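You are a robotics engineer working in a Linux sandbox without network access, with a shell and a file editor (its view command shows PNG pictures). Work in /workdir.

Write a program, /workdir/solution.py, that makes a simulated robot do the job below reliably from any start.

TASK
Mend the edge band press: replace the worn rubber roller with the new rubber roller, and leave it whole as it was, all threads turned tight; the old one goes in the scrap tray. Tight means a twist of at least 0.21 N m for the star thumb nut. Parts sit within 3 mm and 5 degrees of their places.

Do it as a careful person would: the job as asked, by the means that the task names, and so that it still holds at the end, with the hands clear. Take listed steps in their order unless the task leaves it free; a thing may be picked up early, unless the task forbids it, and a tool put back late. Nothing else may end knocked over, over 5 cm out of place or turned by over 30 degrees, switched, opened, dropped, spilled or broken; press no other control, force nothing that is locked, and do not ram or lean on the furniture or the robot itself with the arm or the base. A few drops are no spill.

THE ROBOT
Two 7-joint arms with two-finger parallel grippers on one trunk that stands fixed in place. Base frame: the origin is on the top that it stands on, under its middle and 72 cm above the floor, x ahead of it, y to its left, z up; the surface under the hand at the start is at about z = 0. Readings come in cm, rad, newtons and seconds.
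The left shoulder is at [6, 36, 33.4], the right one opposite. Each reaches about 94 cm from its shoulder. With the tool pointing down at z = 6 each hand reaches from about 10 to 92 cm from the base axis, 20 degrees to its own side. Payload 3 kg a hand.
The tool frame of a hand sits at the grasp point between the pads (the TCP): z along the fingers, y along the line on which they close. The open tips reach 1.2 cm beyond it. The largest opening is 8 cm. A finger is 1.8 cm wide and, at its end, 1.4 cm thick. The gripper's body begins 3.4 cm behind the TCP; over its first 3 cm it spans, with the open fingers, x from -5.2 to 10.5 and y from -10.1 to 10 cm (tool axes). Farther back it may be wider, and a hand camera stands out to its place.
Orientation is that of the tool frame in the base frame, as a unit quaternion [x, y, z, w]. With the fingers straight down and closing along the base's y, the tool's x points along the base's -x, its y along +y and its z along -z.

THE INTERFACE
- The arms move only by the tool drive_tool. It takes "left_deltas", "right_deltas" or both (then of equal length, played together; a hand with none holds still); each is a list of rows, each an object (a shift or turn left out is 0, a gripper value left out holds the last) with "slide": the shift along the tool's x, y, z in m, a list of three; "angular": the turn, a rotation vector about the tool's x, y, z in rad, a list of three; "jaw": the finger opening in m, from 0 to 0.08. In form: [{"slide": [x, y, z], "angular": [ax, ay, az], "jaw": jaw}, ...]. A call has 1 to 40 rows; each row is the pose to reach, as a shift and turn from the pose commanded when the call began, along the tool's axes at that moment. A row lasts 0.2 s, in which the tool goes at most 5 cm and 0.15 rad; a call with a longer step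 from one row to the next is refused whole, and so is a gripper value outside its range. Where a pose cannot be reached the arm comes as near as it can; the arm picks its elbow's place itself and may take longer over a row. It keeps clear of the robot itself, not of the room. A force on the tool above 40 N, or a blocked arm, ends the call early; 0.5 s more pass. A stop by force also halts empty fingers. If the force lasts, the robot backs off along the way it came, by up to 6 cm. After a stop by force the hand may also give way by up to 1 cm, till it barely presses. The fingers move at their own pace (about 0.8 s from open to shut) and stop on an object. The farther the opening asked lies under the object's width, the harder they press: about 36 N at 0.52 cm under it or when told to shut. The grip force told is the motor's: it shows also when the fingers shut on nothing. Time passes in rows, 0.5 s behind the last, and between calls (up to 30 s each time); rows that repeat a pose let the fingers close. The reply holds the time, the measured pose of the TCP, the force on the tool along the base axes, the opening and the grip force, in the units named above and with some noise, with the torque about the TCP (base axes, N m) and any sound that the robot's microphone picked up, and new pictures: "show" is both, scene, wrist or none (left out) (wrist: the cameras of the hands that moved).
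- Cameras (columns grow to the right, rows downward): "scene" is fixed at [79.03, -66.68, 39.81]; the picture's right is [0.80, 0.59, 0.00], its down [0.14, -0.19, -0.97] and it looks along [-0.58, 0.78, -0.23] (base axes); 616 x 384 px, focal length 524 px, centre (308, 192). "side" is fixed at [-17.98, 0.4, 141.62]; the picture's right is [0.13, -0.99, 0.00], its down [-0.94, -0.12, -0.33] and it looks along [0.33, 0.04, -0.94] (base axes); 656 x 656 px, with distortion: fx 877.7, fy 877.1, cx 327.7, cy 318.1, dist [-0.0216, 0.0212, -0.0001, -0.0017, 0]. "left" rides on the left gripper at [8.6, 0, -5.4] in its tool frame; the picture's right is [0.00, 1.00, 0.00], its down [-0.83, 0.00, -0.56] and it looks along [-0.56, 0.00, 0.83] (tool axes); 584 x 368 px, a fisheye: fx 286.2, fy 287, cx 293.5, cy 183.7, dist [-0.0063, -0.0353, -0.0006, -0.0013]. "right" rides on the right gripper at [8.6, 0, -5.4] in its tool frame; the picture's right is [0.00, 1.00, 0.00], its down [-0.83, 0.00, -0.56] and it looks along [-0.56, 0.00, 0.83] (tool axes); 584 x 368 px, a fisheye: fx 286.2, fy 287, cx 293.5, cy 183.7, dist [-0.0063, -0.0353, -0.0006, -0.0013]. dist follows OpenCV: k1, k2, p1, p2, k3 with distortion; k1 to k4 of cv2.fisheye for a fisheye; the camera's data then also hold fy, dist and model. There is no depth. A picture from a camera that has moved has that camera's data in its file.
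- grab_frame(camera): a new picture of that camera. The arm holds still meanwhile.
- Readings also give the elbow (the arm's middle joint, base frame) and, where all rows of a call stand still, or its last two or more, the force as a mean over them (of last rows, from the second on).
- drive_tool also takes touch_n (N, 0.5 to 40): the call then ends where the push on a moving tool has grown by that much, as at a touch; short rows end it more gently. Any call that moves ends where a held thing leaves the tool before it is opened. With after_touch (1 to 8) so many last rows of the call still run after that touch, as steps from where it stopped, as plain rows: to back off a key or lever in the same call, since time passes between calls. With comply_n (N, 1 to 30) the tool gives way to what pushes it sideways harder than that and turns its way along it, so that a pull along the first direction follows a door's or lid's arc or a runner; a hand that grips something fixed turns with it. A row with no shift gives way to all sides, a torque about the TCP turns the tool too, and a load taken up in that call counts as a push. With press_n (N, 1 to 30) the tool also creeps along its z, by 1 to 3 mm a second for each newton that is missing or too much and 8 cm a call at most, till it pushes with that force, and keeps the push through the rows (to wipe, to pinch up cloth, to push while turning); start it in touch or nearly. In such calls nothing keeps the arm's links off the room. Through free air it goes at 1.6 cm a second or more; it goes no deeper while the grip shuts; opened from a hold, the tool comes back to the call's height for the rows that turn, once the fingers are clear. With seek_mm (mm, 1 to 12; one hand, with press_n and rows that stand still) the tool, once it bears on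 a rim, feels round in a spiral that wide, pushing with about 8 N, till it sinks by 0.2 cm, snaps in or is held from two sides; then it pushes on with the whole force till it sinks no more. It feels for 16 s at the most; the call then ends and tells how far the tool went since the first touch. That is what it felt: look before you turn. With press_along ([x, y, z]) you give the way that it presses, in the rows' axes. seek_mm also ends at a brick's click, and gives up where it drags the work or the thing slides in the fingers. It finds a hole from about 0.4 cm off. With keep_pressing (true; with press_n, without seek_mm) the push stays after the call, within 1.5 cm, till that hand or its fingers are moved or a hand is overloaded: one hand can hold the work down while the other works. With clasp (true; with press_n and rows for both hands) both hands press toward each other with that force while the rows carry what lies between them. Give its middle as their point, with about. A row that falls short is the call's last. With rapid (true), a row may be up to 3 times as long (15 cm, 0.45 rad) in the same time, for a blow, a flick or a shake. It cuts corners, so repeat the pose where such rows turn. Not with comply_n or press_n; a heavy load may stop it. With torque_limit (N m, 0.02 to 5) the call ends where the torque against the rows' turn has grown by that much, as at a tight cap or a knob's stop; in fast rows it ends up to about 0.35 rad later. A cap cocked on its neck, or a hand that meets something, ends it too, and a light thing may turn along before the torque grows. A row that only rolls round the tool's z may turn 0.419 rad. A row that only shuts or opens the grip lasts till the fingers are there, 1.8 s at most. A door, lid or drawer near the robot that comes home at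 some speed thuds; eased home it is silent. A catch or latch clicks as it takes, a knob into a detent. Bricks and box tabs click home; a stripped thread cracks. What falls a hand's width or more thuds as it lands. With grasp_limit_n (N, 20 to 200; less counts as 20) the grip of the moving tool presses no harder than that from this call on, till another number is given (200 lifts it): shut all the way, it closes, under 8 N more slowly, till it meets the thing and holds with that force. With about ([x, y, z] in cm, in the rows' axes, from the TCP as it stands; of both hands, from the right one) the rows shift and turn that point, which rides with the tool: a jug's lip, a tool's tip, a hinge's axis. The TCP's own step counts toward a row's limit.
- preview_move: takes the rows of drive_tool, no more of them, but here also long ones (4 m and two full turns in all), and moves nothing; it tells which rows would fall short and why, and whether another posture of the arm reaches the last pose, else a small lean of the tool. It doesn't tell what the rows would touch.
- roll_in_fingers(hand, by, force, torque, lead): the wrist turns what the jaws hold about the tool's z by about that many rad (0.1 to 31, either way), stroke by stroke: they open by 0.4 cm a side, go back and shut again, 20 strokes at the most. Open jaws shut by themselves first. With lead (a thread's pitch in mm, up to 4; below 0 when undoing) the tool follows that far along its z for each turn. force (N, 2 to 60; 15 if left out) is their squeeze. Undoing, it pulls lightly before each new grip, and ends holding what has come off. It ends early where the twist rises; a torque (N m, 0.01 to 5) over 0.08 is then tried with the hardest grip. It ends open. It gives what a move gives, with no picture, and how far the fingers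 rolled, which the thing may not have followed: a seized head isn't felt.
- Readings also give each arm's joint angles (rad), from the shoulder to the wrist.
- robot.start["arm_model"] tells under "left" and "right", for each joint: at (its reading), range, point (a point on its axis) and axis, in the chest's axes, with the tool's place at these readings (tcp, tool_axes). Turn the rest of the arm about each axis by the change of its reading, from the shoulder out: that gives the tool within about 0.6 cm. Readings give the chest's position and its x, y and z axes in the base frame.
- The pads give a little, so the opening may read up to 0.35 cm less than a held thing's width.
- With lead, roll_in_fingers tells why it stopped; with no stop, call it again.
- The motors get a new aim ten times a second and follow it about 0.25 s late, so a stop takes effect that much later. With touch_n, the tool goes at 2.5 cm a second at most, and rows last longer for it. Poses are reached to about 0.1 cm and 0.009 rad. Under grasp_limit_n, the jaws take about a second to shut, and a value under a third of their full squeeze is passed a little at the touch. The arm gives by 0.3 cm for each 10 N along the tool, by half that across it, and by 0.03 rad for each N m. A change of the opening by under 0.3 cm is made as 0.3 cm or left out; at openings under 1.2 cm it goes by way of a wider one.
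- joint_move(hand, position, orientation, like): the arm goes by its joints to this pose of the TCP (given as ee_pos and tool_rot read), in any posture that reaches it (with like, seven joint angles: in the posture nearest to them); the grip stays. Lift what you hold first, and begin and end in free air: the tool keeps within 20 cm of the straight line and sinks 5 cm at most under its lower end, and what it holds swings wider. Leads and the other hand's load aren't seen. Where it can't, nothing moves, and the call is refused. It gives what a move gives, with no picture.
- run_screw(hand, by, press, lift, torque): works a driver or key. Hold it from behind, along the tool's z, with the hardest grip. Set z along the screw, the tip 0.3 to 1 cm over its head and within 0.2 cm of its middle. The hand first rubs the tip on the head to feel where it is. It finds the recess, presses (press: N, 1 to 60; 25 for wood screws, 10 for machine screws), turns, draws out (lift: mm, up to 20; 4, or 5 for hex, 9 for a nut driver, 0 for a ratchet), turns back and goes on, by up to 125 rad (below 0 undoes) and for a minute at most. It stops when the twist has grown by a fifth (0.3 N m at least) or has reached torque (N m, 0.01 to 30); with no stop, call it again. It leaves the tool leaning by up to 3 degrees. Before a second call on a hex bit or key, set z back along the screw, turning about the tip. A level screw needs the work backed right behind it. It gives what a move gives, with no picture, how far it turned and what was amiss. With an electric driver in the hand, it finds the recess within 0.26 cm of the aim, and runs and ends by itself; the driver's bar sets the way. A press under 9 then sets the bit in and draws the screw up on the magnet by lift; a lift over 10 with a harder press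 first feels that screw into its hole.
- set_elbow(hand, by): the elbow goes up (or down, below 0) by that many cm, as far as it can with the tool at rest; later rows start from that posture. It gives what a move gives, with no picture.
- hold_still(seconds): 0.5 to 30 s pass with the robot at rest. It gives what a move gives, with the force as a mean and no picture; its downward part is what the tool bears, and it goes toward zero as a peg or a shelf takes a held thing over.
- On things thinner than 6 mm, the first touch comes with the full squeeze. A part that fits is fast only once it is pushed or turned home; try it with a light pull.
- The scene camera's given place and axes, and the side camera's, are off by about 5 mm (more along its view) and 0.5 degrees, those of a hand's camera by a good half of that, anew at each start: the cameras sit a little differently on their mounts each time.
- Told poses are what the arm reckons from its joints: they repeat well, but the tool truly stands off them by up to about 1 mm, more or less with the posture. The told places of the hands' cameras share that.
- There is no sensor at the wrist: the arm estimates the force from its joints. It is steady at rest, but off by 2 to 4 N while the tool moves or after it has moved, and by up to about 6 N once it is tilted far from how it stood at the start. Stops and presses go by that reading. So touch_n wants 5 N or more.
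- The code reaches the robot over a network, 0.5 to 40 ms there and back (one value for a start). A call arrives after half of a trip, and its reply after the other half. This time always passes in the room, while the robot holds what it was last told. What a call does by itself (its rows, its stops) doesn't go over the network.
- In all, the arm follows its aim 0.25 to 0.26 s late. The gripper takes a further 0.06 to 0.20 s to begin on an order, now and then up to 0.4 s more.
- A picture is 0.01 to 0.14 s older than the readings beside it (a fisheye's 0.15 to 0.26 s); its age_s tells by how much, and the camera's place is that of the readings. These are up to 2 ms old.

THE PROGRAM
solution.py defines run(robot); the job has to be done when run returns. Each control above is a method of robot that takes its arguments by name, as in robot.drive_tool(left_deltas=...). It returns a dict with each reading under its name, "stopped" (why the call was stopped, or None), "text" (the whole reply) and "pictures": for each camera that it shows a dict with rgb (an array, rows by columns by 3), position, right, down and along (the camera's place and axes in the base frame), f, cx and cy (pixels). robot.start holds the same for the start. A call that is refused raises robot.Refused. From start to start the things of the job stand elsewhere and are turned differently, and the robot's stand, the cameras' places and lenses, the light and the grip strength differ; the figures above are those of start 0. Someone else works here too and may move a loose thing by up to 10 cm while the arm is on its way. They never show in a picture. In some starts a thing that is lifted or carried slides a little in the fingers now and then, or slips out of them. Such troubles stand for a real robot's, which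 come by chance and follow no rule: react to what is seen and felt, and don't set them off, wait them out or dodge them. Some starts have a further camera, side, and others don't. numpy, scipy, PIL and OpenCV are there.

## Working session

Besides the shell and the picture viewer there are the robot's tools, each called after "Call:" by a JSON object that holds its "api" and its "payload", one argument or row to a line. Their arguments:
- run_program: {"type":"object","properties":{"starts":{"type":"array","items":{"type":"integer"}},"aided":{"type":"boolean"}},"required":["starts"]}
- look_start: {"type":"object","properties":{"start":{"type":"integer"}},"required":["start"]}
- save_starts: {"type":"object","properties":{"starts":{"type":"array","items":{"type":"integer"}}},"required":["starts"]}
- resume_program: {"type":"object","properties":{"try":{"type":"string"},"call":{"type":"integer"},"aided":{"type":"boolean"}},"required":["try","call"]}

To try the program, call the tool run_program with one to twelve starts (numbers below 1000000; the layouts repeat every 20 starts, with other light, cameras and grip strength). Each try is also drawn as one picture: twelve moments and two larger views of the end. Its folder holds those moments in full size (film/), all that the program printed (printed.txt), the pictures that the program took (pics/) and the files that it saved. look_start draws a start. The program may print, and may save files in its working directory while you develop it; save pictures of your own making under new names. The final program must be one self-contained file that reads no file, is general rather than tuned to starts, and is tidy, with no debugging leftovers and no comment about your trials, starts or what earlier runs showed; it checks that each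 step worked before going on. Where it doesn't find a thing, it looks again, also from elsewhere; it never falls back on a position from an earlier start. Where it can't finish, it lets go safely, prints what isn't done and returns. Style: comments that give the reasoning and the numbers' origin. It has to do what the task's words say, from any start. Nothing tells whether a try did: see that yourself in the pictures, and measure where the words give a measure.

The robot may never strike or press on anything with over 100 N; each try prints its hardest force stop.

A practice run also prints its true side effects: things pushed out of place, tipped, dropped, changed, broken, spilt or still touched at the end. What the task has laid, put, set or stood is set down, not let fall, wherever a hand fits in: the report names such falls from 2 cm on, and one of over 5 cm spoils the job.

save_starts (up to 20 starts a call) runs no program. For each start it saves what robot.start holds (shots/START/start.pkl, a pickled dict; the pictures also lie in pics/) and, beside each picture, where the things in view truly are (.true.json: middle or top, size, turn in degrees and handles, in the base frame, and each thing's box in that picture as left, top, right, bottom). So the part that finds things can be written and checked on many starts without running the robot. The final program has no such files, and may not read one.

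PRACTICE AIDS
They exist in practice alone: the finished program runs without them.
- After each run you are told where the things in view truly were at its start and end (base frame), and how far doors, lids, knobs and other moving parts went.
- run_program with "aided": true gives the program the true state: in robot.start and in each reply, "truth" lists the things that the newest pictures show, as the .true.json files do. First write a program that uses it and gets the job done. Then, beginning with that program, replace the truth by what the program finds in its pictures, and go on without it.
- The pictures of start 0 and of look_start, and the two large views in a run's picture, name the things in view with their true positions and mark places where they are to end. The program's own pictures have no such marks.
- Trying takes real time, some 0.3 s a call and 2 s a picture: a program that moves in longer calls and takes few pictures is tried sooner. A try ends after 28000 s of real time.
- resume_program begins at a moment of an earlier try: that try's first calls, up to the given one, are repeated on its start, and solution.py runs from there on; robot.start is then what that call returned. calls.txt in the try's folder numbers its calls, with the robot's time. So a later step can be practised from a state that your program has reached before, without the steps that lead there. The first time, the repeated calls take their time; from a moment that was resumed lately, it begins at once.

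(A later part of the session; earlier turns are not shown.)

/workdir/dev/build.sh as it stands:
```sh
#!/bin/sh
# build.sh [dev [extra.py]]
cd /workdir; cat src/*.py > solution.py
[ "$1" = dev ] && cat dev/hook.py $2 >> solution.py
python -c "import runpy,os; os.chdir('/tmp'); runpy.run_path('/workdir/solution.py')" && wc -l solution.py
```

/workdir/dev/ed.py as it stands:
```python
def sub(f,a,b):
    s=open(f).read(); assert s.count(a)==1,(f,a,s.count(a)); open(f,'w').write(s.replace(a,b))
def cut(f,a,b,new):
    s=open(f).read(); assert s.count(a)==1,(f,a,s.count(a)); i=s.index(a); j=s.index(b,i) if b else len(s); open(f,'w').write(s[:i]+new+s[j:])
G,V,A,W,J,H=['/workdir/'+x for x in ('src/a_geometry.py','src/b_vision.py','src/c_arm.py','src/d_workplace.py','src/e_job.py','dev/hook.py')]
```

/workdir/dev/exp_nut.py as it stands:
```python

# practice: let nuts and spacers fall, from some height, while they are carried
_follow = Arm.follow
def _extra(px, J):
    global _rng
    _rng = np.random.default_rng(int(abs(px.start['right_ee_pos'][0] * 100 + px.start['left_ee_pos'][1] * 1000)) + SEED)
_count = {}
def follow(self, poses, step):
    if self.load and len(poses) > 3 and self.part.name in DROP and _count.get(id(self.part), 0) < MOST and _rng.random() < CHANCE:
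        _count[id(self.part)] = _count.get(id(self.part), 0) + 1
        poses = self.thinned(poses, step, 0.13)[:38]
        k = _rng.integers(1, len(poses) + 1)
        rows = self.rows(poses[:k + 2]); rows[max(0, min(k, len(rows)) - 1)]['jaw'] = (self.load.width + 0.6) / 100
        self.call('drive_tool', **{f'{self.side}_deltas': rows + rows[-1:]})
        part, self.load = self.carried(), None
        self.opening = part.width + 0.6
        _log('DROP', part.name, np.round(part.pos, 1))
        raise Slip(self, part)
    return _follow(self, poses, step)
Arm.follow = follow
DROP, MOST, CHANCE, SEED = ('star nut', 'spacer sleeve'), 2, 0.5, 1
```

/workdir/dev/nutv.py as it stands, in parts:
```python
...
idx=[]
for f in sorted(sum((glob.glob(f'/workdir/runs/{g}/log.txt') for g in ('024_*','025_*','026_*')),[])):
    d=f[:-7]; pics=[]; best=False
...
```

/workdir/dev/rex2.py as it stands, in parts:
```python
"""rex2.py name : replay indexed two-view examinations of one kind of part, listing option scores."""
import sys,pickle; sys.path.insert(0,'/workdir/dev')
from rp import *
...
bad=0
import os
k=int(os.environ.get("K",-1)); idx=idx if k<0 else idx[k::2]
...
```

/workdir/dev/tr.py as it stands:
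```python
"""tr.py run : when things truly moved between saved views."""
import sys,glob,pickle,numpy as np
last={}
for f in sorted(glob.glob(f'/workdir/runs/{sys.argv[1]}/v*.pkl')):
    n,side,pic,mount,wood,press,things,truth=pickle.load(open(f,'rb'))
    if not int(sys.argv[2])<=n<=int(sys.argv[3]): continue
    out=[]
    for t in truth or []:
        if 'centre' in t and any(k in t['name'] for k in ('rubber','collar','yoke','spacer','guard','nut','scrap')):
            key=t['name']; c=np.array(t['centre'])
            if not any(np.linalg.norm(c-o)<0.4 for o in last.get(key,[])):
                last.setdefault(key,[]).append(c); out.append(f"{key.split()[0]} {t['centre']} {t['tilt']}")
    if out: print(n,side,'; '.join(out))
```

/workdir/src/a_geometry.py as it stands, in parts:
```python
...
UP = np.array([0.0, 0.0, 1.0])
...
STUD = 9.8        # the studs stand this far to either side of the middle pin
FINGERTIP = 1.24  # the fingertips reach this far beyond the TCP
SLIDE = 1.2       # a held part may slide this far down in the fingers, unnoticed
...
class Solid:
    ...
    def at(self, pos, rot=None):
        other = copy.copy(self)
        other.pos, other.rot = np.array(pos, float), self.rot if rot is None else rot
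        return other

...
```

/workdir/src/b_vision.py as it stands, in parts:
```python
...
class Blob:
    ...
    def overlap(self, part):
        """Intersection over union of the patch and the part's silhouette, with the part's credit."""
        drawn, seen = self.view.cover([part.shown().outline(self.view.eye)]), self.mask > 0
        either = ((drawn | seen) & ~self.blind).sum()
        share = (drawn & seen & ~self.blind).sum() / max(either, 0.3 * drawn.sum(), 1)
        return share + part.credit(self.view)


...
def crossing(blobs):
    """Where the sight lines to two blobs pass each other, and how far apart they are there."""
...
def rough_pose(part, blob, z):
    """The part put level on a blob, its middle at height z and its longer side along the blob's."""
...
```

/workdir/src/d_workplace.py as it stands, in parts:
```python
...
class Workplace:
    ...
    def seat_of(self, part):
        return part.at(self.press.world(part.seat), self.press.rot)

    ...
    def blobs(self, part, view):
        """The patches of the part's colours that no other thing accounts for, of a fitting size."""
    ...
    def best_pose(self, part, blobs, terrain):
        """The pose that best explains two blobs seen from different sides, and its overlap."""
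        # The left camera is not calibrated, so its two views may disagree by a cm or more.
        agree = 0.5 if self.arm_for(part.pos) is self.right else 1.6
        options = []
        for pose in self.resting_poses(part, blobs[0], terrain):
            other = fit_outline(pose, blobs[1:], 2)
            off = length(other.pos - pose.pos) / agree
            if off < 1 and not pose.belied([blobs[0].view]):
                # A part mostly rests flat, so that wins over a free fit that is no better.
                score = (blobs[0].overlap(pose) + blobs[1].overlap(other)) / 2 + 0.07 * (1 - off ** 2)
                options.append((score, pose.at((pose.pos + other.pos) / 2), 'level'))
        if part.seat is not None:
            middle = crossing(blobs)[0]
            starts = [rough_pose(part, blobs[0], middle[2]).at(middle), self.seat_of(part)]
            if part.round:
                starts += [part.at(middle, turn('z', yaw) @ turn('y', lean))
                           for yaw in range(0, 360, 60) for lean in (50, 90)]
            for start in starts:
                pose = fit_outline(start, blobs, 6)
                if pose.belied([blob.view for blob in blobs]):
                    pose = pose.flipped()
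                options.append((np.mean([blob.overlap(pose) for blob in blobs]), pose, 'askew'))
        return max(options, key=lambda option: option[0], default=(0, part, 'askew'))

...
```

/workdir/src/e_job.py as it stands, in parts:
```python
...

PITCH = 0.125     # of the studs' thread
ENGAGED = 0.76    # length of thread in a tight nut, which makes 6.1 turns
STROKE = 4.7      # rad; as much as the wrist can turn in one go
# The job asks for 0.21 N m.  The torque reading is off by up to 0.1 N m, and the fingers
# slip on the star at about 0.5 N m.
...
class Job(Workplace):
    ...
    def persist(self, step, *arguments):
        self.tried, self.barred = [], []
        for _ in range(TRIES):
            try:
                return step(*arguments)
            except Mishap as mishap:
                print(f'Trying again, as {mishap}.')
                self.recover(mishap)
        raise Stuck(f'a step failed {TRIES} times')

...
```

```bash
cd /workdir; for s in 76 79; do echo == $s; awk '/^STEP.*scrap worn/{on=1} /^STEP.*put_on/{on=0} on' runs/027_start$s/log.txt | grep -v " pic \|^BEST" | sed -e "s/array//; s/'TRUE', //; s/Trying again, as //; s/ el \[[^]]*\]//; s/ q \[[^]]*\]//" | cut -c1-150 | grep -B7 -A3 "did not close"; grep "EXAM worn" runs/027_start$s/log.txt | cut -c1-150 | head -2;  done
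```

```text
== 76
381 t634 joint l 0  [41.39, 0.72, 54.01] yaw -45.03 z(0.001 -0.003) F [-1.6, 1.2, -1.3] gap 7.99 (None, None) 
382 t636 drive l 2  [41.37, 0.62, 54.0] yaw -45.03 z(0.002 -0.001) F [-1.0, 0.9, -1.2] gap 7.41  
384 t640 drive l 18  [47.12, -12.76, 8.5] yaw -49.90 z(-0.004 0.002) F [0.3, 1.6, -0.2] gap 7.41  
385 t642 drive l 6 T [47.12, -12.77, 5.85] yaw -49.90 z(-0.004 0.002) F [-1.8, -1.3, 1.0] gap 7.41  
386 t643 drive l 2 T [47.22, -12.78, 5.45] yaw -49.90 z(0.005 0.002) F [-1.2, 1.5, -0.8] gap 7.41  
387 t644 drive l 2 T [47.18, -12.81, 5.17] yaw -50.31 z(-0.005 -0.006) F [-0.6, -0.2, 0.1] gap 7.41  
388 t645 drive l 2  [47.18, -12.81, 5.17] yaw -50.31 z(-0.005 -0.006) F [-0.5, -0.2, 0.0] gap 3.6  
SAY the fingers did not close on the worn roller as they should.
389 t647 drive l 4  [47.16, -12.86, 8.65] yaw -50.31 z(-0.005 -0.006) F [-1.8, 1.0, -0.5] gap 3.6  
391 t650 drive l 11  [46.99, -12.95, 37.99] yaw -50.31 z(0.005 0.002) F [-2.4, 1.3, 0.4] gap 3.6  
393 t654 drive l 19  [55.92, 36.08, 54.0] yaw -0.11 z(0.000 0.000) F [-1.4, 0.8, 0.0] gap 3.6  
EXAM worn roller True level [ 47.17 -12.81   3.8 ] lean 0 yaw 4.19 ('TRUE', [47.1, -12.8, 3.8], 0, -60.0, 'err', array([ 0.07, -0.01, -0.  ]))
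EXAM worn roller True level [ 46.92 -19.29   3.8 ] lean 0 yaw 3.27 ('TRUE', [46.8, -19.3, 3.8], 0, -60.0, 'err', array([ 0.12,  0.01, -0.  ]))
== 79
421 t683 joint l 0  [41.42, 0.76, 53.99] yaw -45.18 z(-0.001 -0.002) F [0.7, -0.1, -1.3] gap 5.92 (None, None) 
422 t685 drive l 2  [41.36, 0.67, 53.94] yaw -45.18 z(-0.001 -0.002) F [0.4, 0.1, -1.4] gap 7.43  
424 t689 drive l 18  [49.32, -12.93, 8.57] yaw -49.54 z(-0.001 0.007) F [1.3, 1.1, -0.8] gap 7.43  
425 t691 drive l 6 T [49.22, -12.91, 5.82] yaw -49.95 z(0.002 -0.001) F [2.0, 0.9, -0.5] gap 7.43  
426 t692 drive l 2 T [49.2, -12.98, 5.43] yaw -50.46 z(0.002 -0.001) F [1.1, 0.7, -0.5] gap 7.43  
427 t693 drive l 2 T [49.21, -12.97, 5.2] yaw -50.05 z(0.002 -0.001) F [1.1, 1.0, -0.2] gap 7.43  
428 t694 drive l 2  [49.2, -12.96, 5.27] yaw -50.05 z(0.002 -0.001) F [1.6, 1.1, -0.5] gap 3.63  
SAY the fingers did not close on the worn roller as they should.
429 t695 drive l 2  [49.19, -12.97, 5.27] yaw -50.05 z(0.002 -0.001) F [1.7, 1.2, -0.3] gap 5.63  
430 t696 drive l 4  [49.18, -12.98, 8.53] yaw -50.05 z(0.002 -0.001) F [1.6, 1.6, -1.2] gap 5.63  
432 t699 drive l 11  [49.3, -12.84, 37.99] yaw -50.05 z(-0.004 -0.000) F [0.3, 0.8, -0.5] gap 5.63  
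EXAM worn roller True level [ 49.22 -12.97   3.8 ] lean 0 yaw 6.30 ('TRUE', [49.1, -12.9, 3.8], 0, -90.0, 'err', array([ 0.12, -0.07, -0.  ]))
EXAM worn roller True level [ 48.61 -19.86   3.8 ] lean 0 yaw -3.59 ('TRUE', [48.5, -19.8, 3.8], 0, -94.0, 'err', array([ 0.11, -0.06, -0.  ]))
```

```bash
cd /workdir; cat > /tmp/e16.py <<'EOF'
import sys; sys.path.insert(0,'/workdir/dev')
from ed import *
sub(J,'''PITCH = 0.125     # of the studs' thread
ENGAGED = 0.76    # length of thread in a tight nut, which makes 6.1 turns
STROKE = 4.7      # rad; as much as the wrist can turn in one go
''','''STROKE = 4.7  # rad; as much as the wrist can turn in one go
''')
sub(G,'''FINGERTIP = 1.24 ''','''PITCH = 0.125     # of the studs' thread
ENGAGED = 0.76    # length of thread in a tight nut, which makes 6.1 turns
FINGERTIP = 1.24 ''')
sub(W,'''            middle = crossing(blobs)[0]
            starts = [rough_pose(part, blobs[0], middle[2]).at(middle), self.seat_of(part)]
            if part.round:
''','''            middle, seat = crossing(blobs)[0], self.seat_of(part)
            starts = [rough_pose(part, blobs[0], middle[2]).at(middle), seat]
            if part.round:
                # On its peg it can only stand straight; a loose nut sits on top of the thread.
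                for pose in (seat, seat.at(seat.pos + ENGAGED * (part in self.nuts) * UP)):
                    options.append((np.mean([blob.overlap(pose) for blob in blobs]) + 0.15, pose, 'level'))
''')
EOF
python /tmp/e16.py
sed -i "s/('024_\*','025_\*','026_\*')/('024_*','025_*','026_*','027_*')/" dev/nutv.py; python dev/nutv.py >/dev/null
sed -i 's/^import os$/import os\nif os.environ.get("HIGH"): idx=[e for e in idx if e["true"][2]>5.5 and "yoke" not in e["name"] and "guard" not in e["name"]]/' dev/rex2.py
(HIGH=1 K=0 timeout 570 python dev/rex2.py '' > /tmp/a.txt 2>&1 &) ; HIGH=1 K=1 timeout 570 python dev/rex2.py ''; sleep 25; cat /tmp/a.txt
```

```text
027_start80/ [110, 114] [ 0.6 -9.5 14.3] true 41 got 0 err 0.8 level 0.90 BAD
1 of 45
026_start72/ [1456, 1460] [ 1.3  9.7 14.3] true 110 got 90 err 0.4 level 0.87 BAD
027_start80/ [255, 259] [-0.1  9.8 11.1] true 0 got 63 err 0.5 askew 0.91 BAD
2 of 46
```

```bash
cd /workdir; dev/build.sh dev dev/exp_nut.py
```

```text
2054 solution.py
```

Call:
{"api": "run_program", "payload": {
  "starts": [82,83,84,85,86,87],
  "aided": true
}}

```text
start 82: the program ran to its end; ended at 232 s after 156 calls; force stops 0; side effects: bp nut1 on the floor; picture: runs/028_start82/film.png
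truly, at the start (base frame, cm): steel roller middle [27.9, 18.0, 6.8], turned -90.0 degrees; steel roller middle [27.9, 8.0, 6.8], turned -90.0 degrees; new rubber roller middle [19.8, -5.6, 3.8], turned -106.0 degrees; brass collar middle [27.9, 13.0, 8.8], turned -90.0 degrees; roller yoke middle [27.9, 13.0, 9.8], turned -90.0 degrees; finger guard middle [27.9, 13.0, 12.3], turned -90.0 degrees; star thumb nut middle [27.9, 22.8, 13.6], turned -90.0 degrees; star thumb nut middle [27.9, 3.2, 13.6], turned -90.0 degrees; worn rubber roller middle [27.9, 13.0, 6.2], turned -90.0 degrees; scrap top [28.9, -19.0, 2.2], turned -90.0 degrees; hinge leaflet middle [64.4, -9.5, 13.3], turned -90.0 degrees; lid middle [81.0, 11.0, 23.6], turned 70.0 degrees; press leaflet middle [64.4, 35.5, 13.3], turned -90.0 degrees; white spirit bottle middle [81.0, 11.0, 12.2], turned 70.0 degrees
truly, at the end (base frame, cm): steel roller middle [27.9, 18.0, 6.8], turned -90.0 degrees; steel roller middle [27.9, 8.0, 6.8], turned -90.0 degrees; new rubber roller middle [19.8, -5.6, 3.8], turned -106.0 degrees; brass collar middle [27.9, 13.0, 8.8], turned -90.0 degrees; roller yoke middle [27.9, 13.0, 9.8], turned -90.0 degrees; spacer sleeve middle [27.9, 3.2, 11.1], turned -90.0 degrees; finger guard middle [27.9, 13.0, 12.3], turned -90.0 degrees; star thumb nut middle [27.9, 22.8, 13.6], turned -90.0 degrees; star thumb nut middle [81.7, -81.7, -70.4], turned -142.0 degrees; worn rubber roller middle [27.9, 13.0, 6.2], turned -90.0 degrees; scrap top [28.9, -19.0, 2.2], turned -90.0 degrees
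2 messages; last: Stopped, as the star nut is not to be found.  Not done: star nut taken off, star nut taken off, finger guard taken off, spacer sleeve taken off, space

start 83: the program ran to its end; ended at 1346 s after 769 calls; force stops 0; side effects: none; picture: runs/028_start83/film.png
truly, at the start (base frame, cm): steel roller middle [22.9, 23.0, 6.8], turned -90.0 degrees; steel roller middle [22.9, 13.0, 6.8], turned -90.0 degrees; new rubber roller middle [22.9, -3.7, 3.8], turned 96.0 degrees; brass collar middle [22.9, 18.0, 8.8], turned -90.0 degrees; roller yoke middle [22.9, 18.0, 9.8], turned -90.0 degrees; spacer sleeve middle [22.9, 8.2, 11.1], turned -90.0 degrees; finger guard middle [22.9, 18.0, 12.3], turned -90.0 degrees; star thumb nut middle [22.9, 27.8, 13.6], turned -90.0 degrees; star thumb nut middle [22.9, 8.2, 13.6], turned -90.0 degrees; worn rubber roller middle [22.9, 18.0, 6.2], turned -90.0 degrees; scrap top [23.9, -14.0, 2.2], turned -90.0 degrees; lid middle [76.0, 16.0, 23.6], turned 70.0 degrees; hinge leaflet middle [59.4, -4.5, 13.3], turned -90.0 degrees; press leaflet middle [59.4, 40.5, 13.3], turned -90.0 degrees; white spirit bottle middle [76.0, 16.0, 12.2], turned 70.0 degrees; press job board middle [31.9, 18.0, 1.9], turned -90.0 degrees
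truly, at the end (base frame, cm): steel roller middle [22.9, 23.0, 6.8], turned -90.0 degrees; steel roller middle [22.9, 13.0, 6.8], turned -90.0 degrees; new rubber roller middle [22.9, 18.0, 6.2], turned 115.0 degrees; brass collar middle [23.0, 18.0, 8.8], turned -44.0 degrees; roller yoke middle [22.9, 17.9, 9.8], turned -90.0 degrees; spacer sleeve middle [23.0, 8.2, 11.1], turned -37.0 degrees; finger guard middle [23.0, 18.0, 12.3], turned -90.0 degrees; star thumb nut middle [22.9, 27.8, 13.6], turned -139.0 degrees; star thumb nut middle [22.9, 8.2, 13.6], turned -15.0 degrees; worn rubber roller middle [24.1, -14.1, 4.2], turned -89.0 degrees; scrap top [23.9, -14.1, 2.2], turned -90.0 degrees; lid middle [76.0, 16.0, 23.6], turned 70.0 degrees
6 messages; last: The press is mended, and the worn roller is in the scrap tray.

start 84: the program ran to its end; ended at 2491 s after 1300 calls; force stops 0; side effects: none; picture: runs/028_start84/film.png
truly, at the start (base frame, cm): steel roller middle [27.9, 13.0, 6.8], turned -90.0 degrees; steel roller middle [27.9, 3.0, 6.8], turned -90.0 degrees; new rubber roller middle [32.5, -12.5, 3.8], turned -171.0 degrees; brass collar middle [27.9, 8.0, 8.8], turned -90.0 degrees; roller yoke middle [27.9, 8.0, 9.8], turned -90.0 degrees; spacer sleeve middle [27.9, 17.8, 11.1], turned -90.0 degrees; spacer sleeve middle [27.9, -1.8, 11.1], turned -90.0 degrees; finger guard middle [27.9, 8.0, 12.3], turned -90.0 degrees; star thumb nut middle [27.9, 17.8, 13.6], turned -90.0 degrees; star thumb nut middle [27.9, -1.8, 13.6], turned -90.0 degrees; worn rubber roller middle [27.9, 8.0, 6.2], turned -90.0 degrees; scrap top [28.9, -24.0, 2.2], turned -90.0 degrees; hinge leaflet middle [64.4, -14.5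, 13.3], turned -90.0 degrees; press leaflet middle [64.4, 30.5, 13.3], turned -90.0 degrees; lid middle [81.0, 6.0, 23.6], turned 70.0 degrees; press job board middle [36.9, 8.0, 1.9], turned -90.0 degrees
truly, at the end (base frame, cm): steel roller middle [27.9, 13.0, 6.8], turned -90.0 degrees; steel roller middle [27.9, 3.0, 6.8], turned -90.0 degrees; new rubber roller middle [27.9, 7.9, 6.2], turned -171.0 degrees; brass collar middle [28.0, 8.0, 8.8], turned -73.0 degrees; roller yoke middle [28.0, 8.0, 9.8], turned -90.0 degrees; spacer sleeve middle [27.9, 17.8, 11.1], turned -35.0 degrees; spacer sleeve middle [28.0, -1.8, 11.1], turned -91.0 degrees; finger guard middle [28.0, 8.0, 12.3], turned -90.0 degrees; star thumb nut middle [28.0, 17.8, 13.6], turned 115.0 degrees; star thumb nut middle [27.9, -1.8, 13.6], turned 22.0 degrees; worn rubber roller middle [29.4, -24.1, 4.2], turned -90.0 degrees; scrap top [28.9, -24.1, 2.2], turned -90.0 degrees
10 messages; last: The press is mended, and the worn roller is in the scrap tray.

start 85: the program ran to its end; ended at 1466 s after 842 calls; force stops 0; side effects: none; picture: runs/028_start85/film.png
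truly, at the start (base frame, cm): steel roller middle [27.9, 18.0, 6.8], turned -90.0 degrees; steel roller middle [27.9, 8.0, 6.8], turned -90.0 degrees; new rubber roller middle [20.7, -8.2, 3.8], turned -132.0 degrees; brass collar middle [27.9, 13.0, 8.8], turned -90.0 degrees; roller yoke middle [27.9, 13.0, 9.8], turned -90.0 degrees; finger guard middle [27.9, 13.0, 12.3], turned -90.0 degrees; star thumb nut middle [27.9, 22.8, 13.6], turned -90.0 degrees; star thumb nut middle [27.9, 3.2, 13.6], turned -90.0 degrees; worn rubber roller middle [27.9, 13.0, 6.2], turned -90.0 degrees; scrap top [28.9, -19.0, 2.2], turned -90.0 degrees; press leaflet middle [64.4, 35.5, 13.3], turned -90.0 degrees; hinge leaflet middle [64.4, -9.5, 13.3], turned -90.0 degrees; lid middle [81.0, 11.0, 23.6], turned 70.0 degrees
truly, at the end (base frame, cm): steel roller middle [27.9, 18.0, 6.8], turned -90.0 degrees; steel roller middle [27.9, 8.0, 6.8], turned -90.0 degrees; new rubber roller middle [28.0, 12.9, 6.2], turned -112.0 degrees; brass collar middle [28.0, 12.9, 8.8], turned -89.0 degrees; roller yoke middle [28.0, 13.0, 9.8], turned -90.0 degrees; spacer sleeve middle [27.9, 3.1, 11.1], turned 10.0 degrees; finger guard middle [28.0, 13.0, 12.3], turned -90.0 degrees; star thumb nut middle [28.0, 22.8, 13.6], turned 66.0 degrees; star thumb nut middle [27.9, 3.2, 13.6], turned 28.0 degrees; worn rubber roller middle [29.1, -19.2, 4.2], turned -90.0 degrees; scrap top [29.0, -19.1, 2.2], turned -90.0 degrees
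7 messages; last: The press is mended, and the worn roller is in the scrap tray.

start 86: the program ran to its end; ended at 324 s after 253 calls; force stops 0; side effects: bp base was pushed out of place; picture: runs/028_start86/film.png
truly, at the start (base frame, cm): steel roller middle [22.9, 23.0, 6.8], turned -90.0 degrees; steel roller middle [22.9, 13.0, 6.8], turned -90.0 degrees; new rubber roller middle [15.1, 1.4, 3.8], turned 167.0 degrees; brass collar middle [22.9, 18.0, 8.8], turned -90.0 degrees; roller yoke middle [22.9, 18.0, 9.8], turned -90.0 degrees; spacer sleeve middle [22.9, 8.2, 11.1], turned -90.0 degrees; finger guard middle [22.9, 18.0, 12.3], turned -90.0 degrees; star thumb nut middle [22.9, 27.8, 13.6], turned -90.0 degrees; star thumb nut middle [22.9, 8.2, 13.6], turned -90.0 degrees; worn rubber roller middle [22.9, 18.0, 6.2], turned -90.0 degrees; scrap top [27.2, -7.4, 2.2], turned 51.0 degrees; hinge leaflet middle [59.4, -4.5, 13.3], turned -90.0 degrees; lid middle [76.0, 16.0, 23.6], turned 70.0 degrees; scrap tray middle [27.2, -7.4, 3.6], turned 51.0 degrees; white spirit bottle middle [76.0, 16.0, 12.2], turned 70.0 degrees; press leaflet middle [59.4, 40.5, 13.3], turned -90.0 degrees
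truly, at the end (base frame, cm): steel roller middle [22.1, 28.7, 6.8], turned -103.0 degrees; steel roller middle [19.8, 18.9, 6.8], turned -103.0 degrees; new rubber roller middle [34.0, 2.1, 3.8], turned 176.0 degrees; brass collar middle [21.0, 23.8, 8.8], turned -103.0 degrees; roller yoke middle [21.0, 23.8, 9.8], turned -103.0 degrees; spacer sleeve middle [18.8, 14.3, 11.1], turned -103.0 degrees; finger guard middle [21.0, 23.7, 12.3], turned -103.0 degrees; star thumb nut middle [23.1, 33.3, 13.6], turned -87.0 degrees; star thumb nut middle [22.1, -0.7, 3.4], turned -175.0 degrees; worn rubber roller middle [21.0, 23.8, 6.2], turned -103.0 degrees; scrap top [27.2, -7.3, 2.2], turned 51.0 degrees; lid middle [76.0, 16.0, 23.6], turned 70.0 degrees
2 messages; last: Stopped, as the star nut is not to be found.  Not done: star nut taken off, star nut taken off, finger guard taken off, spacer sleeve taken off, space

start 87: the program ran to its end; ended at 1935 s after 1107 calls; force stops 0; side effects: none; picture: runs/028_start87/film.png
truly, at the start (base frame, cm): steel roller middle [27.9, 8.0, 6.8], turned -90.0 degrees; steel roller middle [27.9, -2.0, 6.8], turned -90.0 degrees; new rubber roller middle [15.2, -18.4, 2.2], turned 94.0 degrees; brass collar middle [27.9, 3.0, 8.8], turned -90.0 degrees; roller yoke middle [27.9, 3.0, 9.8], turned -90.0 degrees; finger guard middle [27.9, 3.0, 12.3], turned -90.0 degrees; star thumb nut middle [27.9, 12.8, 13.6], turned -90.0 degrees; star thumb nut middle [27.9, -6.8, 13.6], turned -90.0 degrees; worn rubber roller middle [27.9, 3.0, 6.2], turned -90.0 degrees; scrap top [29.9, -21.3, 2.2], turned 6.0 degrees; hinge leaflet middle [64.4, -19.5, 13.3], turned -90.0 degrees; lid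 middle [81.0, 1.0, 23.6], turned 70.0 degrees; press leaflet middle [64.4, 25.5, 13.3], turned -90.0 degrees; scrap tray middle [29.9, -21.3, 3.6], turned 6.0 degrees; white spirit bottle middle [81.0, 1.0, 12.2], turned 70.0 degrees; press job board middle [36.9, 3.0, 1.9], turned -90.0 degrees
truly, at the end (base frame, cm): steel roller middle [27.9, 8.0, 6.8], turned -90.0 degrees; steel roller middle [27.9, -2.0, 6.8], turned -90.0 degrees; new rubber roller middle [27.9, 3.1, 6.2], turned 17.0 degrees; roller yoke middle [27.9, 3.0, 9.8], turned -90.0 degrees; finger guard middle [27.8, 3.0, 12.3], turned -90.0 degrees; star thumb nut middle [27.9, 12.8, 13.6], turned 3.0 degrees; star thumb nut middle [27.9, -6.8, 13.6], turned -86.0 degrees; worn rubber roller middle [29.8, -21.6, 4.2], turned -91.0 degrees; scrap top [29.9, -21.3, 2.2], turned 6.0 degrees
11 messages; last: The press is mended, and the worn roller is in the scrap tray.
```

```bash
cd /workdir; python dev/tr.py 028_start86 1 260 2>&1 | cut -c1-200 | head -30; grep -nE "^(STEP|SAY|EXAM|DROP|PRESS|NOVIEW)" runs/028_start86/log.txt | cut -c1-170 | head -30; echo; grep -nE "^(STEP|SAY|EXAM|DROP)" runs/028_start82/log.txt | cut -c1-170 | tail -8
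```

```text
9 right new [15.1, 1.4, 3.8] 0; brass [22.9, 18.0, 8.8] 0; roller [22.9, 18.0, 9.8] 0; spacer [22.9, 8.2, 11.1] 0; finger [22.9, 18.0, 12.3] 0; star [22.9, 27.8, 13.6] 0; star [22.9, 8.2, 13.6] 0; wor
40 right spacer [22.9, 27.8, 11.1] 0
74 right star [23.5, -0.7, 3.4] 90
118 right new [34.0, 2.0, 3.8] 0
137 right star [21.9, -0.7, 3.4] 90
1:STEP 0 t0 survey
7:PRESS [22.583 18.492] 0.815 [0. 0. 0.] [0. 0. 0.]
18:PRESS [22.841 17.896] 0.229 [-0.23  0.07  0.34] [ 0.4   0.17 -0.09]
23:STEP 36 t38 stand_new_roller
29:EXAM new roller True level [15.02  1.34  3.8 ] lean 0 yaw -1.35 ('TRUE', [15.1, 1.4, 3.8], 0, 167.0, 'err', array([-0.08, -0.06, -0.  ]))
30:STEP 44 t46 take_off star nut
51:DROP star nut [26.1  5.9 16.4]
52:SAY Trying again, as the star nut slipped out of the fingers.
64:EXAM star nut True askew [23.37 -0.47  3.75] lean 106 yaw 112.18 ('TRUE', [23.5, -0.7, 3.4], 90, -3.0, 'err', array([-0.13,  0.23,  0.35]))
70:EXAM star nut True askew [23.41 -0.54  3.67] lean 101 yaw 83.40 ('TRUE', [23.5, -0.7, 3.4], 90, -3.0, 'err', array([-0.09,  0.16,  0.27]))
74:EXAM new roller True level [15.04  1.35  3.8 ] lean 0 yaw 2.76 ('TRUE', [15.1, 1.4, 3.8], 0, 167.0, 'err', array([-0.06, -0.05, -0.  ]))
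95:EXAM star nut True askew [23.46 -0.47  3.62] lean 106 yaw 102.92 ('TRUE', [23.5, -0.7, 3.4], 90, -3.0, 'err', array([-0.04,  0.23,  0.22]))
111:EXAM star nut True askew [21.8  -0.54  3.3 ] lean 90 yaw -95.52 ('TRUE', [21.9, -0.7, 3.4], 90, 174.0, 'err', array([-0.1 ,  0.16, -0.1 ]))
124:NOVIEW [21.5  1.5 12.7] 45
129:NOVIEW [21.6  1.3 12.7] 30
134:NOVIEW [21.2  1.7 12.7] 60
139:NOVIEW [21.7  1.  12.7] 15
144:NOVIEW [21.   1.8 12.7] 75
149:NOVIEW [21.8  0.8 12.7] 0
154:NOVIEW [20.7  1.8 12.7] 90
159:NOVIEW [21.7  0.5 12.7] -15
164:NOVIEW [20.4  1.8 12.7] 105
169:NOVIEW [20.2  1.7 12.7] 120
174:NOVIEW [20.   1.5 12.7] 135
179:NOVIEW [19.8  1.3 12.7] 150
184:NOVIEW [19.7  1.  12.7] 165
189:NOVIEW [19.7  0.8 12.7] 180
194:NOVIEW [19.7  0.5 12.7] -165
199:NOVIEW [19.8  0.2 12.7] -150
204:NOVIEW [20.   0.  12.7] -135

58:EXAM star nut False askew [3.183e+01 2.000e-02 2.850e+00] lean 0 yaw -18.36 ('TRUE', [29.9, 1.9, 13.9], 49, 169.0, 'err', array([  1.93,  -1.88, -11.05]))
66:EXAM star nut False askew [30.44  9.78  4.85] lean 0 yaw 2.11 ('TRUE', [29.9, 1.9, 13.9], 49, 169.0, 'err', array([ 0.54,  7.88, -9.05]))
74:EXAM star nut False askew [45.64 11.58  2.85] lean 0 yaw 14.92 ('TRUE', [29.9, 1.9, 13.9], 49, 169.0, 'err', array([ 15.74,   9.68, -11.05]))
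79:EXAM star nut False askew [27.44 -3.07  2.85] lean 0 yaw -4.79 ('TRUE', [29.9, 1.9, 13.9], 49, 169.0, 'err', array([ -2.46,  -4.97, -11.05]))
84:EXAM star nut False askew [30.16  5.1   4.85] lean 0 yaw -0.71 ('TRUE', [29.9, 1.9, 13.9], 49, 169.0, 'err', array([ 0.26,  3.2 , -9.05]))
89:EXAM star nut False askew [29.65 -6.41  2.85] lean 0 yaw 0.77 ('TRUE', [27.9, 22.8, 13.6], 0, -90.0, 'err', array([  1.75, -29.21, -10.75]))
92:EXAM star nut False askew [3.183e+01 2.000e-02 2.850e+00] lean 0 yaw -18.36 ('TRUE', [27.9, 22.8, 13.6], 0, -90.0, 'err', array([  3.93, -22.78, -10.75]))
104:SAY Stopped, as the star nut is not to be found.  Not done: star nut taken off, star nut taken off, finger guard taken off, spacer sleeve taken off, spacer sleeve tak
```

```bash
cd /workdir; sed -n 95,123p runs/028_start86/log.txt | cut -c1-200; echo; sed -n 44,58p runs/028_start82/log.txt | cut -c1-200; python dev/tr.py 028_start82 60 160 | cut -c1-200
```

```text
EXAM star nut True askew [23.46 -0.47  3.62] lean 106 yaw 102.92 ('TRUE', [23.5, -0.7, 3.4], 90, -3.0, 'err', array([-0.04,  0.23,  0.22]))
123 t251 drive r 2  [23.88, 0.38, 13.06] yaw 60.26 z(0.000 0.000) F [0.3, 0.1, 0.2] gap 0.0 q [0.19, 0.045] el [9, -29, 65]  
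125 t253 drive r 9  [23.41, -0.34, 8.47] yaw 103.14 z(-0.115 0.483) F [-0.5, 0.3, 0.0] gap 0.0 q [0.052, -0.391] el [24, -30, 60]  
126 t255 drive r 5 T [23.42, -0.33, 7.16] yaw 103.14 z(-0.115 0.483) F [1.5, -0.4, 0.8] gap 0.0 q [0.148, -0.454] el [25, -29, 59]  
127 t257 drive r 6 T [23.42, -0.35, 6.36] yaw 103.16 z(-0.116 0.482) F [0.2, -1.2, 0.8] gap 0.0 q [0.197, -0.489] el [25, -28, 58]  
128 t258 drive r 2  [23.44, -0.33, 6.34] yaw 102.60 z(-0.104 0.491) F [-0.8, -0.4, 8.5] gap 0.0 q [0.227, -0.503] el [25, -27, 58]  
129 t260 drive r 7 T [20.78, 1.3, 5.75] yaw 103.11 z(-0.113 0.485) F [0.3, -1.0, 0.5] gap 0.0 q [0.372, -0.52] el [24, -25, 58]  
130 t261 drive r 3  [20.76, 1.26, 8.44] yaw 103.11 z(-0.113 0.485) F [0.2, -0.6, -0.1] gap 0.0 q [0.23, -0.405] el [23, -27, 60]  
DRAGGED star nut [20.8  1.2  3.6] True
132 t264 drive r 11  [20.86, 1.17, 38.03] yaw 103.07 z(-0.002 0.001) F [-0.4, -1.0, 0.0] gap 0.0 q [-0.929, -0.119] el [22, -47, 60]  
133 t268 joint r 0  [20.85, 1.2, 38.04] yaw 103.07 z(-0.005 -0.003) F [1.0, -0.4, 1.3] gap 0.0 q [1.159, -0.623] el [3, -43, 65] (None, None) 
135 t271 drive r 10  [20.67, 2.26, 13.05] yaw 104.95 z(0.005 0.004) F [0.6, -0.7, 0.8] gap 0.0 q [1.129, -0.62] el [9, -28, 65]  
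137 pic right
139 t277 drive r 20  [20.28, 0.33, 12.99] yaw -119.74 z(-0.005 0.001) F [-0.6, 0.0, 0.0] gap 0.0 q [1.129, -3.014] el [8, -29, 65]  
141 pic right
BEST 0.92 level
EXAM star nut True askew [21.8  -0.54  3.3 ] lean 90 yaw -95.52 ('TRUE', [21.9, -0.7, 3.4], 90, 174.0, 'err', array([-0.1 ,  0.16, -0.1 ]))
142 t294 drive r 2  [20.29, 0.33, 12.98] yaw -119.90 z(-0.005 0.001) F [-0.6, 0.1, 0.0] gap 0.0 q [1.129, -3.012] el [8, -29, 65]  
144 t301 drive r 29  [22.08, -0.35, 10.34] yaw 39.38 z(0.269 0.218) F [0.0, -0.7, 1.4] gap 0.0 q [1.307, -0.918] el [8, -21, 63]  
145 t304 drive r 13 T [22.1, -0.34, 6.79] yaw 39.53 z(0.269 0.218) F [0.6, -0.2, 1.5] gap 0.0 q [1.197, -0.307] el [10, -19, 61]  
146 t306 drive r 6 T [22.17, -0.3, 6.38] yaw 39.53 z(0.269 0.218) F [0.5, -0.4, 2.6] gap 0.0 q [1.175, -0.283] el [11, -19, 61] the force on the tool changed by as much as was asked; the c 
147 t307 drive r 2  [22.15, -0.29, 6.34] yaw 39.53 z(0.269 0.218) F [-0.9, -0.7, 9.3] gap 0.0 q [1.169, -0.276] el [11, -19, 61]  
148 t308 drive r 4 T [21.78, 0.56, 6.36] yaw 39.36 z(0.270 0.216) F [-0.1, -0.3, 1.1] gap 0.0 q [1.236, -0.326] el [10, -18, 60] the force on the tool changed by as much as was asked; the c 
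149 t310 drive r 4  [21.84, 0.61, 10.49] yaw 39.28 z(0.269 0.217) F [1.9, -2.5, 0.8] gap 0.0 q [1.374, -1.051] el [8, -21, 62]  
DRAGGED star nut [20.7  0.8  3.3] True
150 preview row 1: joint 5, 6 at its end (1 is at the shoulder); short by 0.5 cm and 0.07 rad; another posture of the arm 
151 preview row 2: joint 5, 6 at its end (1 is at the shoulder); short by 1.1 cm and 0.052 rad; another posture of the arm
152 preview row 2: joint 5, 6 at its end (1 is at the shoulder); short by 0.2 cm and 0.07 rad; another posture of the arm 
153 preview row 4: joint 5, 6 at its end (1 is at the shoulder); short by 2.3 cm and 0.175 rad; another posture of the arm

60 t106 drive r 28  [27.91, 3.14, 14.87] yaw -112.43 z(0.001 -0.002) F [0.6, -1.1, 3.6] gap 3.05 q [0.349, -3.204] el [12, -28, 65]  
61 t114 drive r 28  [27.9, 3.19, 14.95] yaw -112.84 z(0.001 -0.004) F [-0.3, -0.8, 2.7] gap 3.05 q [0.356, -3.197] el [12, -28, 65]  
62 t120 drive r 28  [27.89, 3.2, 14.95] yaw -112.84 z(0.001 -0.002) F [0.0, -0.9, 0.7] gap 3.05 q [0.356, -3.199] el [12, -28, 65]  
63 t122 drive r 7 T [27.89, 3.16, 15.82] yaw -113.00 z(0.002 0.001) F [0.5, -0.5, -0.1] gap 3.05 q [0.354, -3.225] el [11, -29, 65]  
64 t124 drive r 3 T [27.97, 3.19, 17.05] yaw -113.00 z(0.002 0.001) F [0.2, 0.0, -0.6] gap 3.05 q [0.356, -3.26] el [10, -29, 65]  
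66 t125 drive r 5  [31.84, 0.03, 16.94] yaw -131.33 z(-0.002 0.004) F [-0.3, 0.6, 4.4] gap 3.77 q [0.3, -3.07] el [10, -30, 65]  
DROP star nut [31.8  0.  16.3]
SAY Trying again, as the star nut slipped out of the fingers.
67 t126 drive r 2  [31.84, -0.01, 16.91] yaw -131.59 z(-0.005 0.006) F [0.3, -0.5, 4.2] gap 4.38 q [0.3, -3.074] el [10, -30, 65]  
69 t133 drive r 32  [36.7, 3.2, 35.88] yaw 0.32 z(-0.418 -0.009) F [0.2, -0.2, -1.2] gap 4.38 q [0.145, 0.724] el [12, -30, 65]  
70 t135 joint r 0  [36.7, 3.21, 35.87] yaw 0.46 z(-0.418 -0.011) F [0.1, -0.2, -1.3] gap 4.38 q [0.145, 0.723] el [12, -30, 65] (None, None) 
72 pic right
74 t140 drive r 14  [31.85, -0.71, 15.85] yaw 90.00 z(0.001 -0.001) F [-0.3, -0.9, -0.4] gap 4.38 q [0.257, -0.639] el [11, -29, 65]  
76 pic right
EXAM star nut False askew [3.183e+01 2.000e-02 2.850e+00] lean 0 yaw -18.36 ('TRUE', [29.9, 1.9, 13.9], 49, 169.0, 'err', array([  1.93,  -1.88, -11.05]))
72 right new [19.8, -5.6, 3.8] 0; brass [27.9, 13.0, 8.8] 0; roller [27.9, 13.0, 9.8] 0; finger [27.9, 13.0, 12.3] 0; star [27.9, 22.8, 13.6] 0; star [29.9, 1.9, 13.9] 49; worn [27.9, 13.0, 6.2] 0; sc
76 right spacer [27.9, 3.2, 11.1] 0
126 right star [47.0, -45.2, 1.6] 90
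130 right star [81.7, -81.7, -70.4] 90
```

View /workdir/runs/028_start86/film.png

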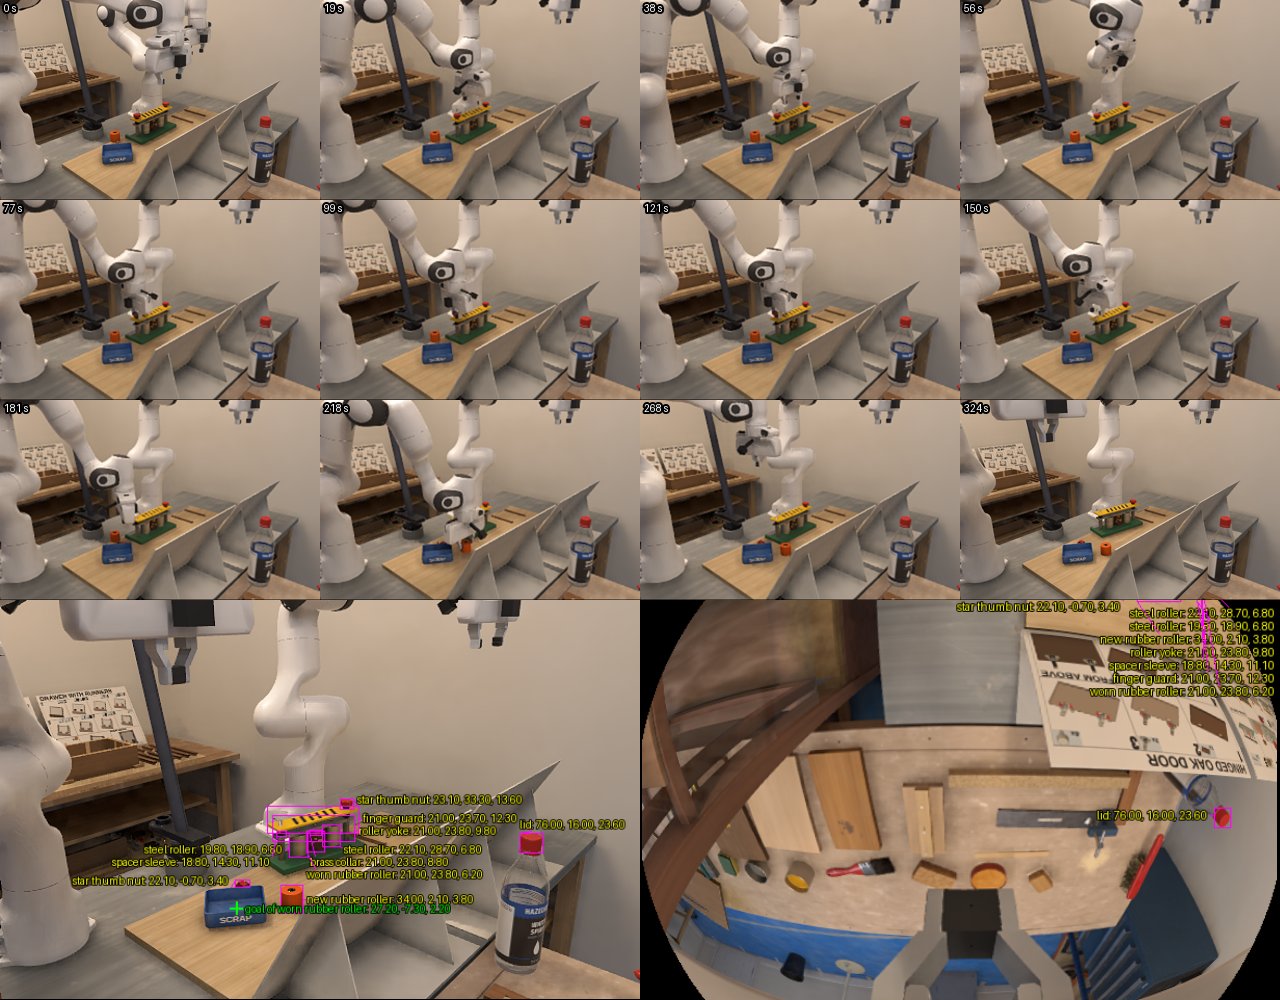

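```bash
cd /workdir; awk 'NR>123' runs/028_start86/log.txt | grep -v "preview\|NOVIEW" | cut -c1-220; tail -12 runs/028_start86/calls.txt | cut -c1-260; awk 'NR>123' runs/028_start86/log.txt | tail -22 | head -14 | cut -c1-130
```

```text
EXAM star nut False askew [20.72  0.77  3.3 ] lean 90 yaw -95.52 ('TRUE', [21.9, -0.7, 3.4], 90, 174.0, 'err', array([-1.18,  1.47, -0.1 ]))
SAY Stopped, as the star nut is not to be found.  Not done: star nut taken off, star nut taken off, finger guard taken off, spacer sleeve taken off, spacer sleeve taken off, yoke taken off, brass collar taken off, worn r
250 t319 joint r 0  [21.87, 0.62, 38.02] yaw 39.15 z(0.003 0.003) F [-0.1, -1.0, 1.1] gap 0.0 q [1.124, 0.464] el [2, -43, 65] (None, None) 
252 t324 drive r 19  [56.07, -35.9, 53.97] yaw 0.11 z(-0.006 -0.002) F [0.7, 0.2, 0.9] gap 0.0 q [0.688, 0.093] el [9, -39, 66]  
253 t324 joint r 0  [55.97, -35.97, 53.96] yaw 0.23 z(-0.004 -0.004) F [0.5, 0.9, 0.2] gap 0.0 q [0.688, 0.093] el [9, -39, 66] (None, None) 
242 315.6 s preview_move
243 315.7 s preview_move
244 315.7 s preview_move
245 315.8 s preview_move
246 315.8 s preview_move
247 315.9 s preview_move
248 315.9 s preview_move
249 316.0 s preview_move
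250 319.2 s joint_move
251 319.2 s preview_move
252 323.6 s drive_tool
253 324.4 s joint_move
234 preview row 2: joint 5, 6 at its end (1 is at the shoulder); short by 4.3 cm and 0.157 rad; another posture of the arm
235 preview row 2: joint 5, 6 at its end (1 is at the shoulder); short by 0.9 cm and 0.401 rad; another posture of the arm
236 preview row 4: joint 5, 6 at its end (1 is at the shoulder); short by 5.2 cm and 0.0 rad; another posture of the arm r
237 preview row 4: joint 5, 6 at its end (1 is at the shoulder); short by 4.7 cm and 0.0 rad; another posture of the arm r
NOVIEW [30.9 -6.1 36. ] 0
238 preview row 2: joint 5, 6 at its end (1 is at the shoulder); short by 2.9 cm and 0.087 rad; another posture of the arm
239 preview row 2: joint 5, 6 at its end (1 is at the shoulder); short by 0.8 cm and 0.349 rad; another posture of the arm
240 preview row 3: joint 5, 6 at its end (1 is at the shoulder); short by 1.1 cm and 0.017 rad; another posture of the arm
241 preview row 3: joint 5, 6 at its end (1 is at the shoulder); short by 2.9 cm and 0.0 rad; another posture of the arm r
NOVIEW [31.8 29.9 36. ] 0
SAY Stopped, as the star nut is not to be found.  Not done: star nut taken off, star nut taken off, finger guard taken off, spacer
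242 preview row 2: joint 5, 6 at its end (1 is at the shoulder); short by 1.6 cm and 0.017 rad; another posture of the arm
243 preview row 2: joint 5, 6 at its end (1 is at the shoulder); short by 5.3 cm and 0.035 rad; another posture of the arm
244 preview row 3: joint 6 at its end (1 is at the shoulder); short by 3.2 cm and 0.0 rad; another posture of the arm reac
```

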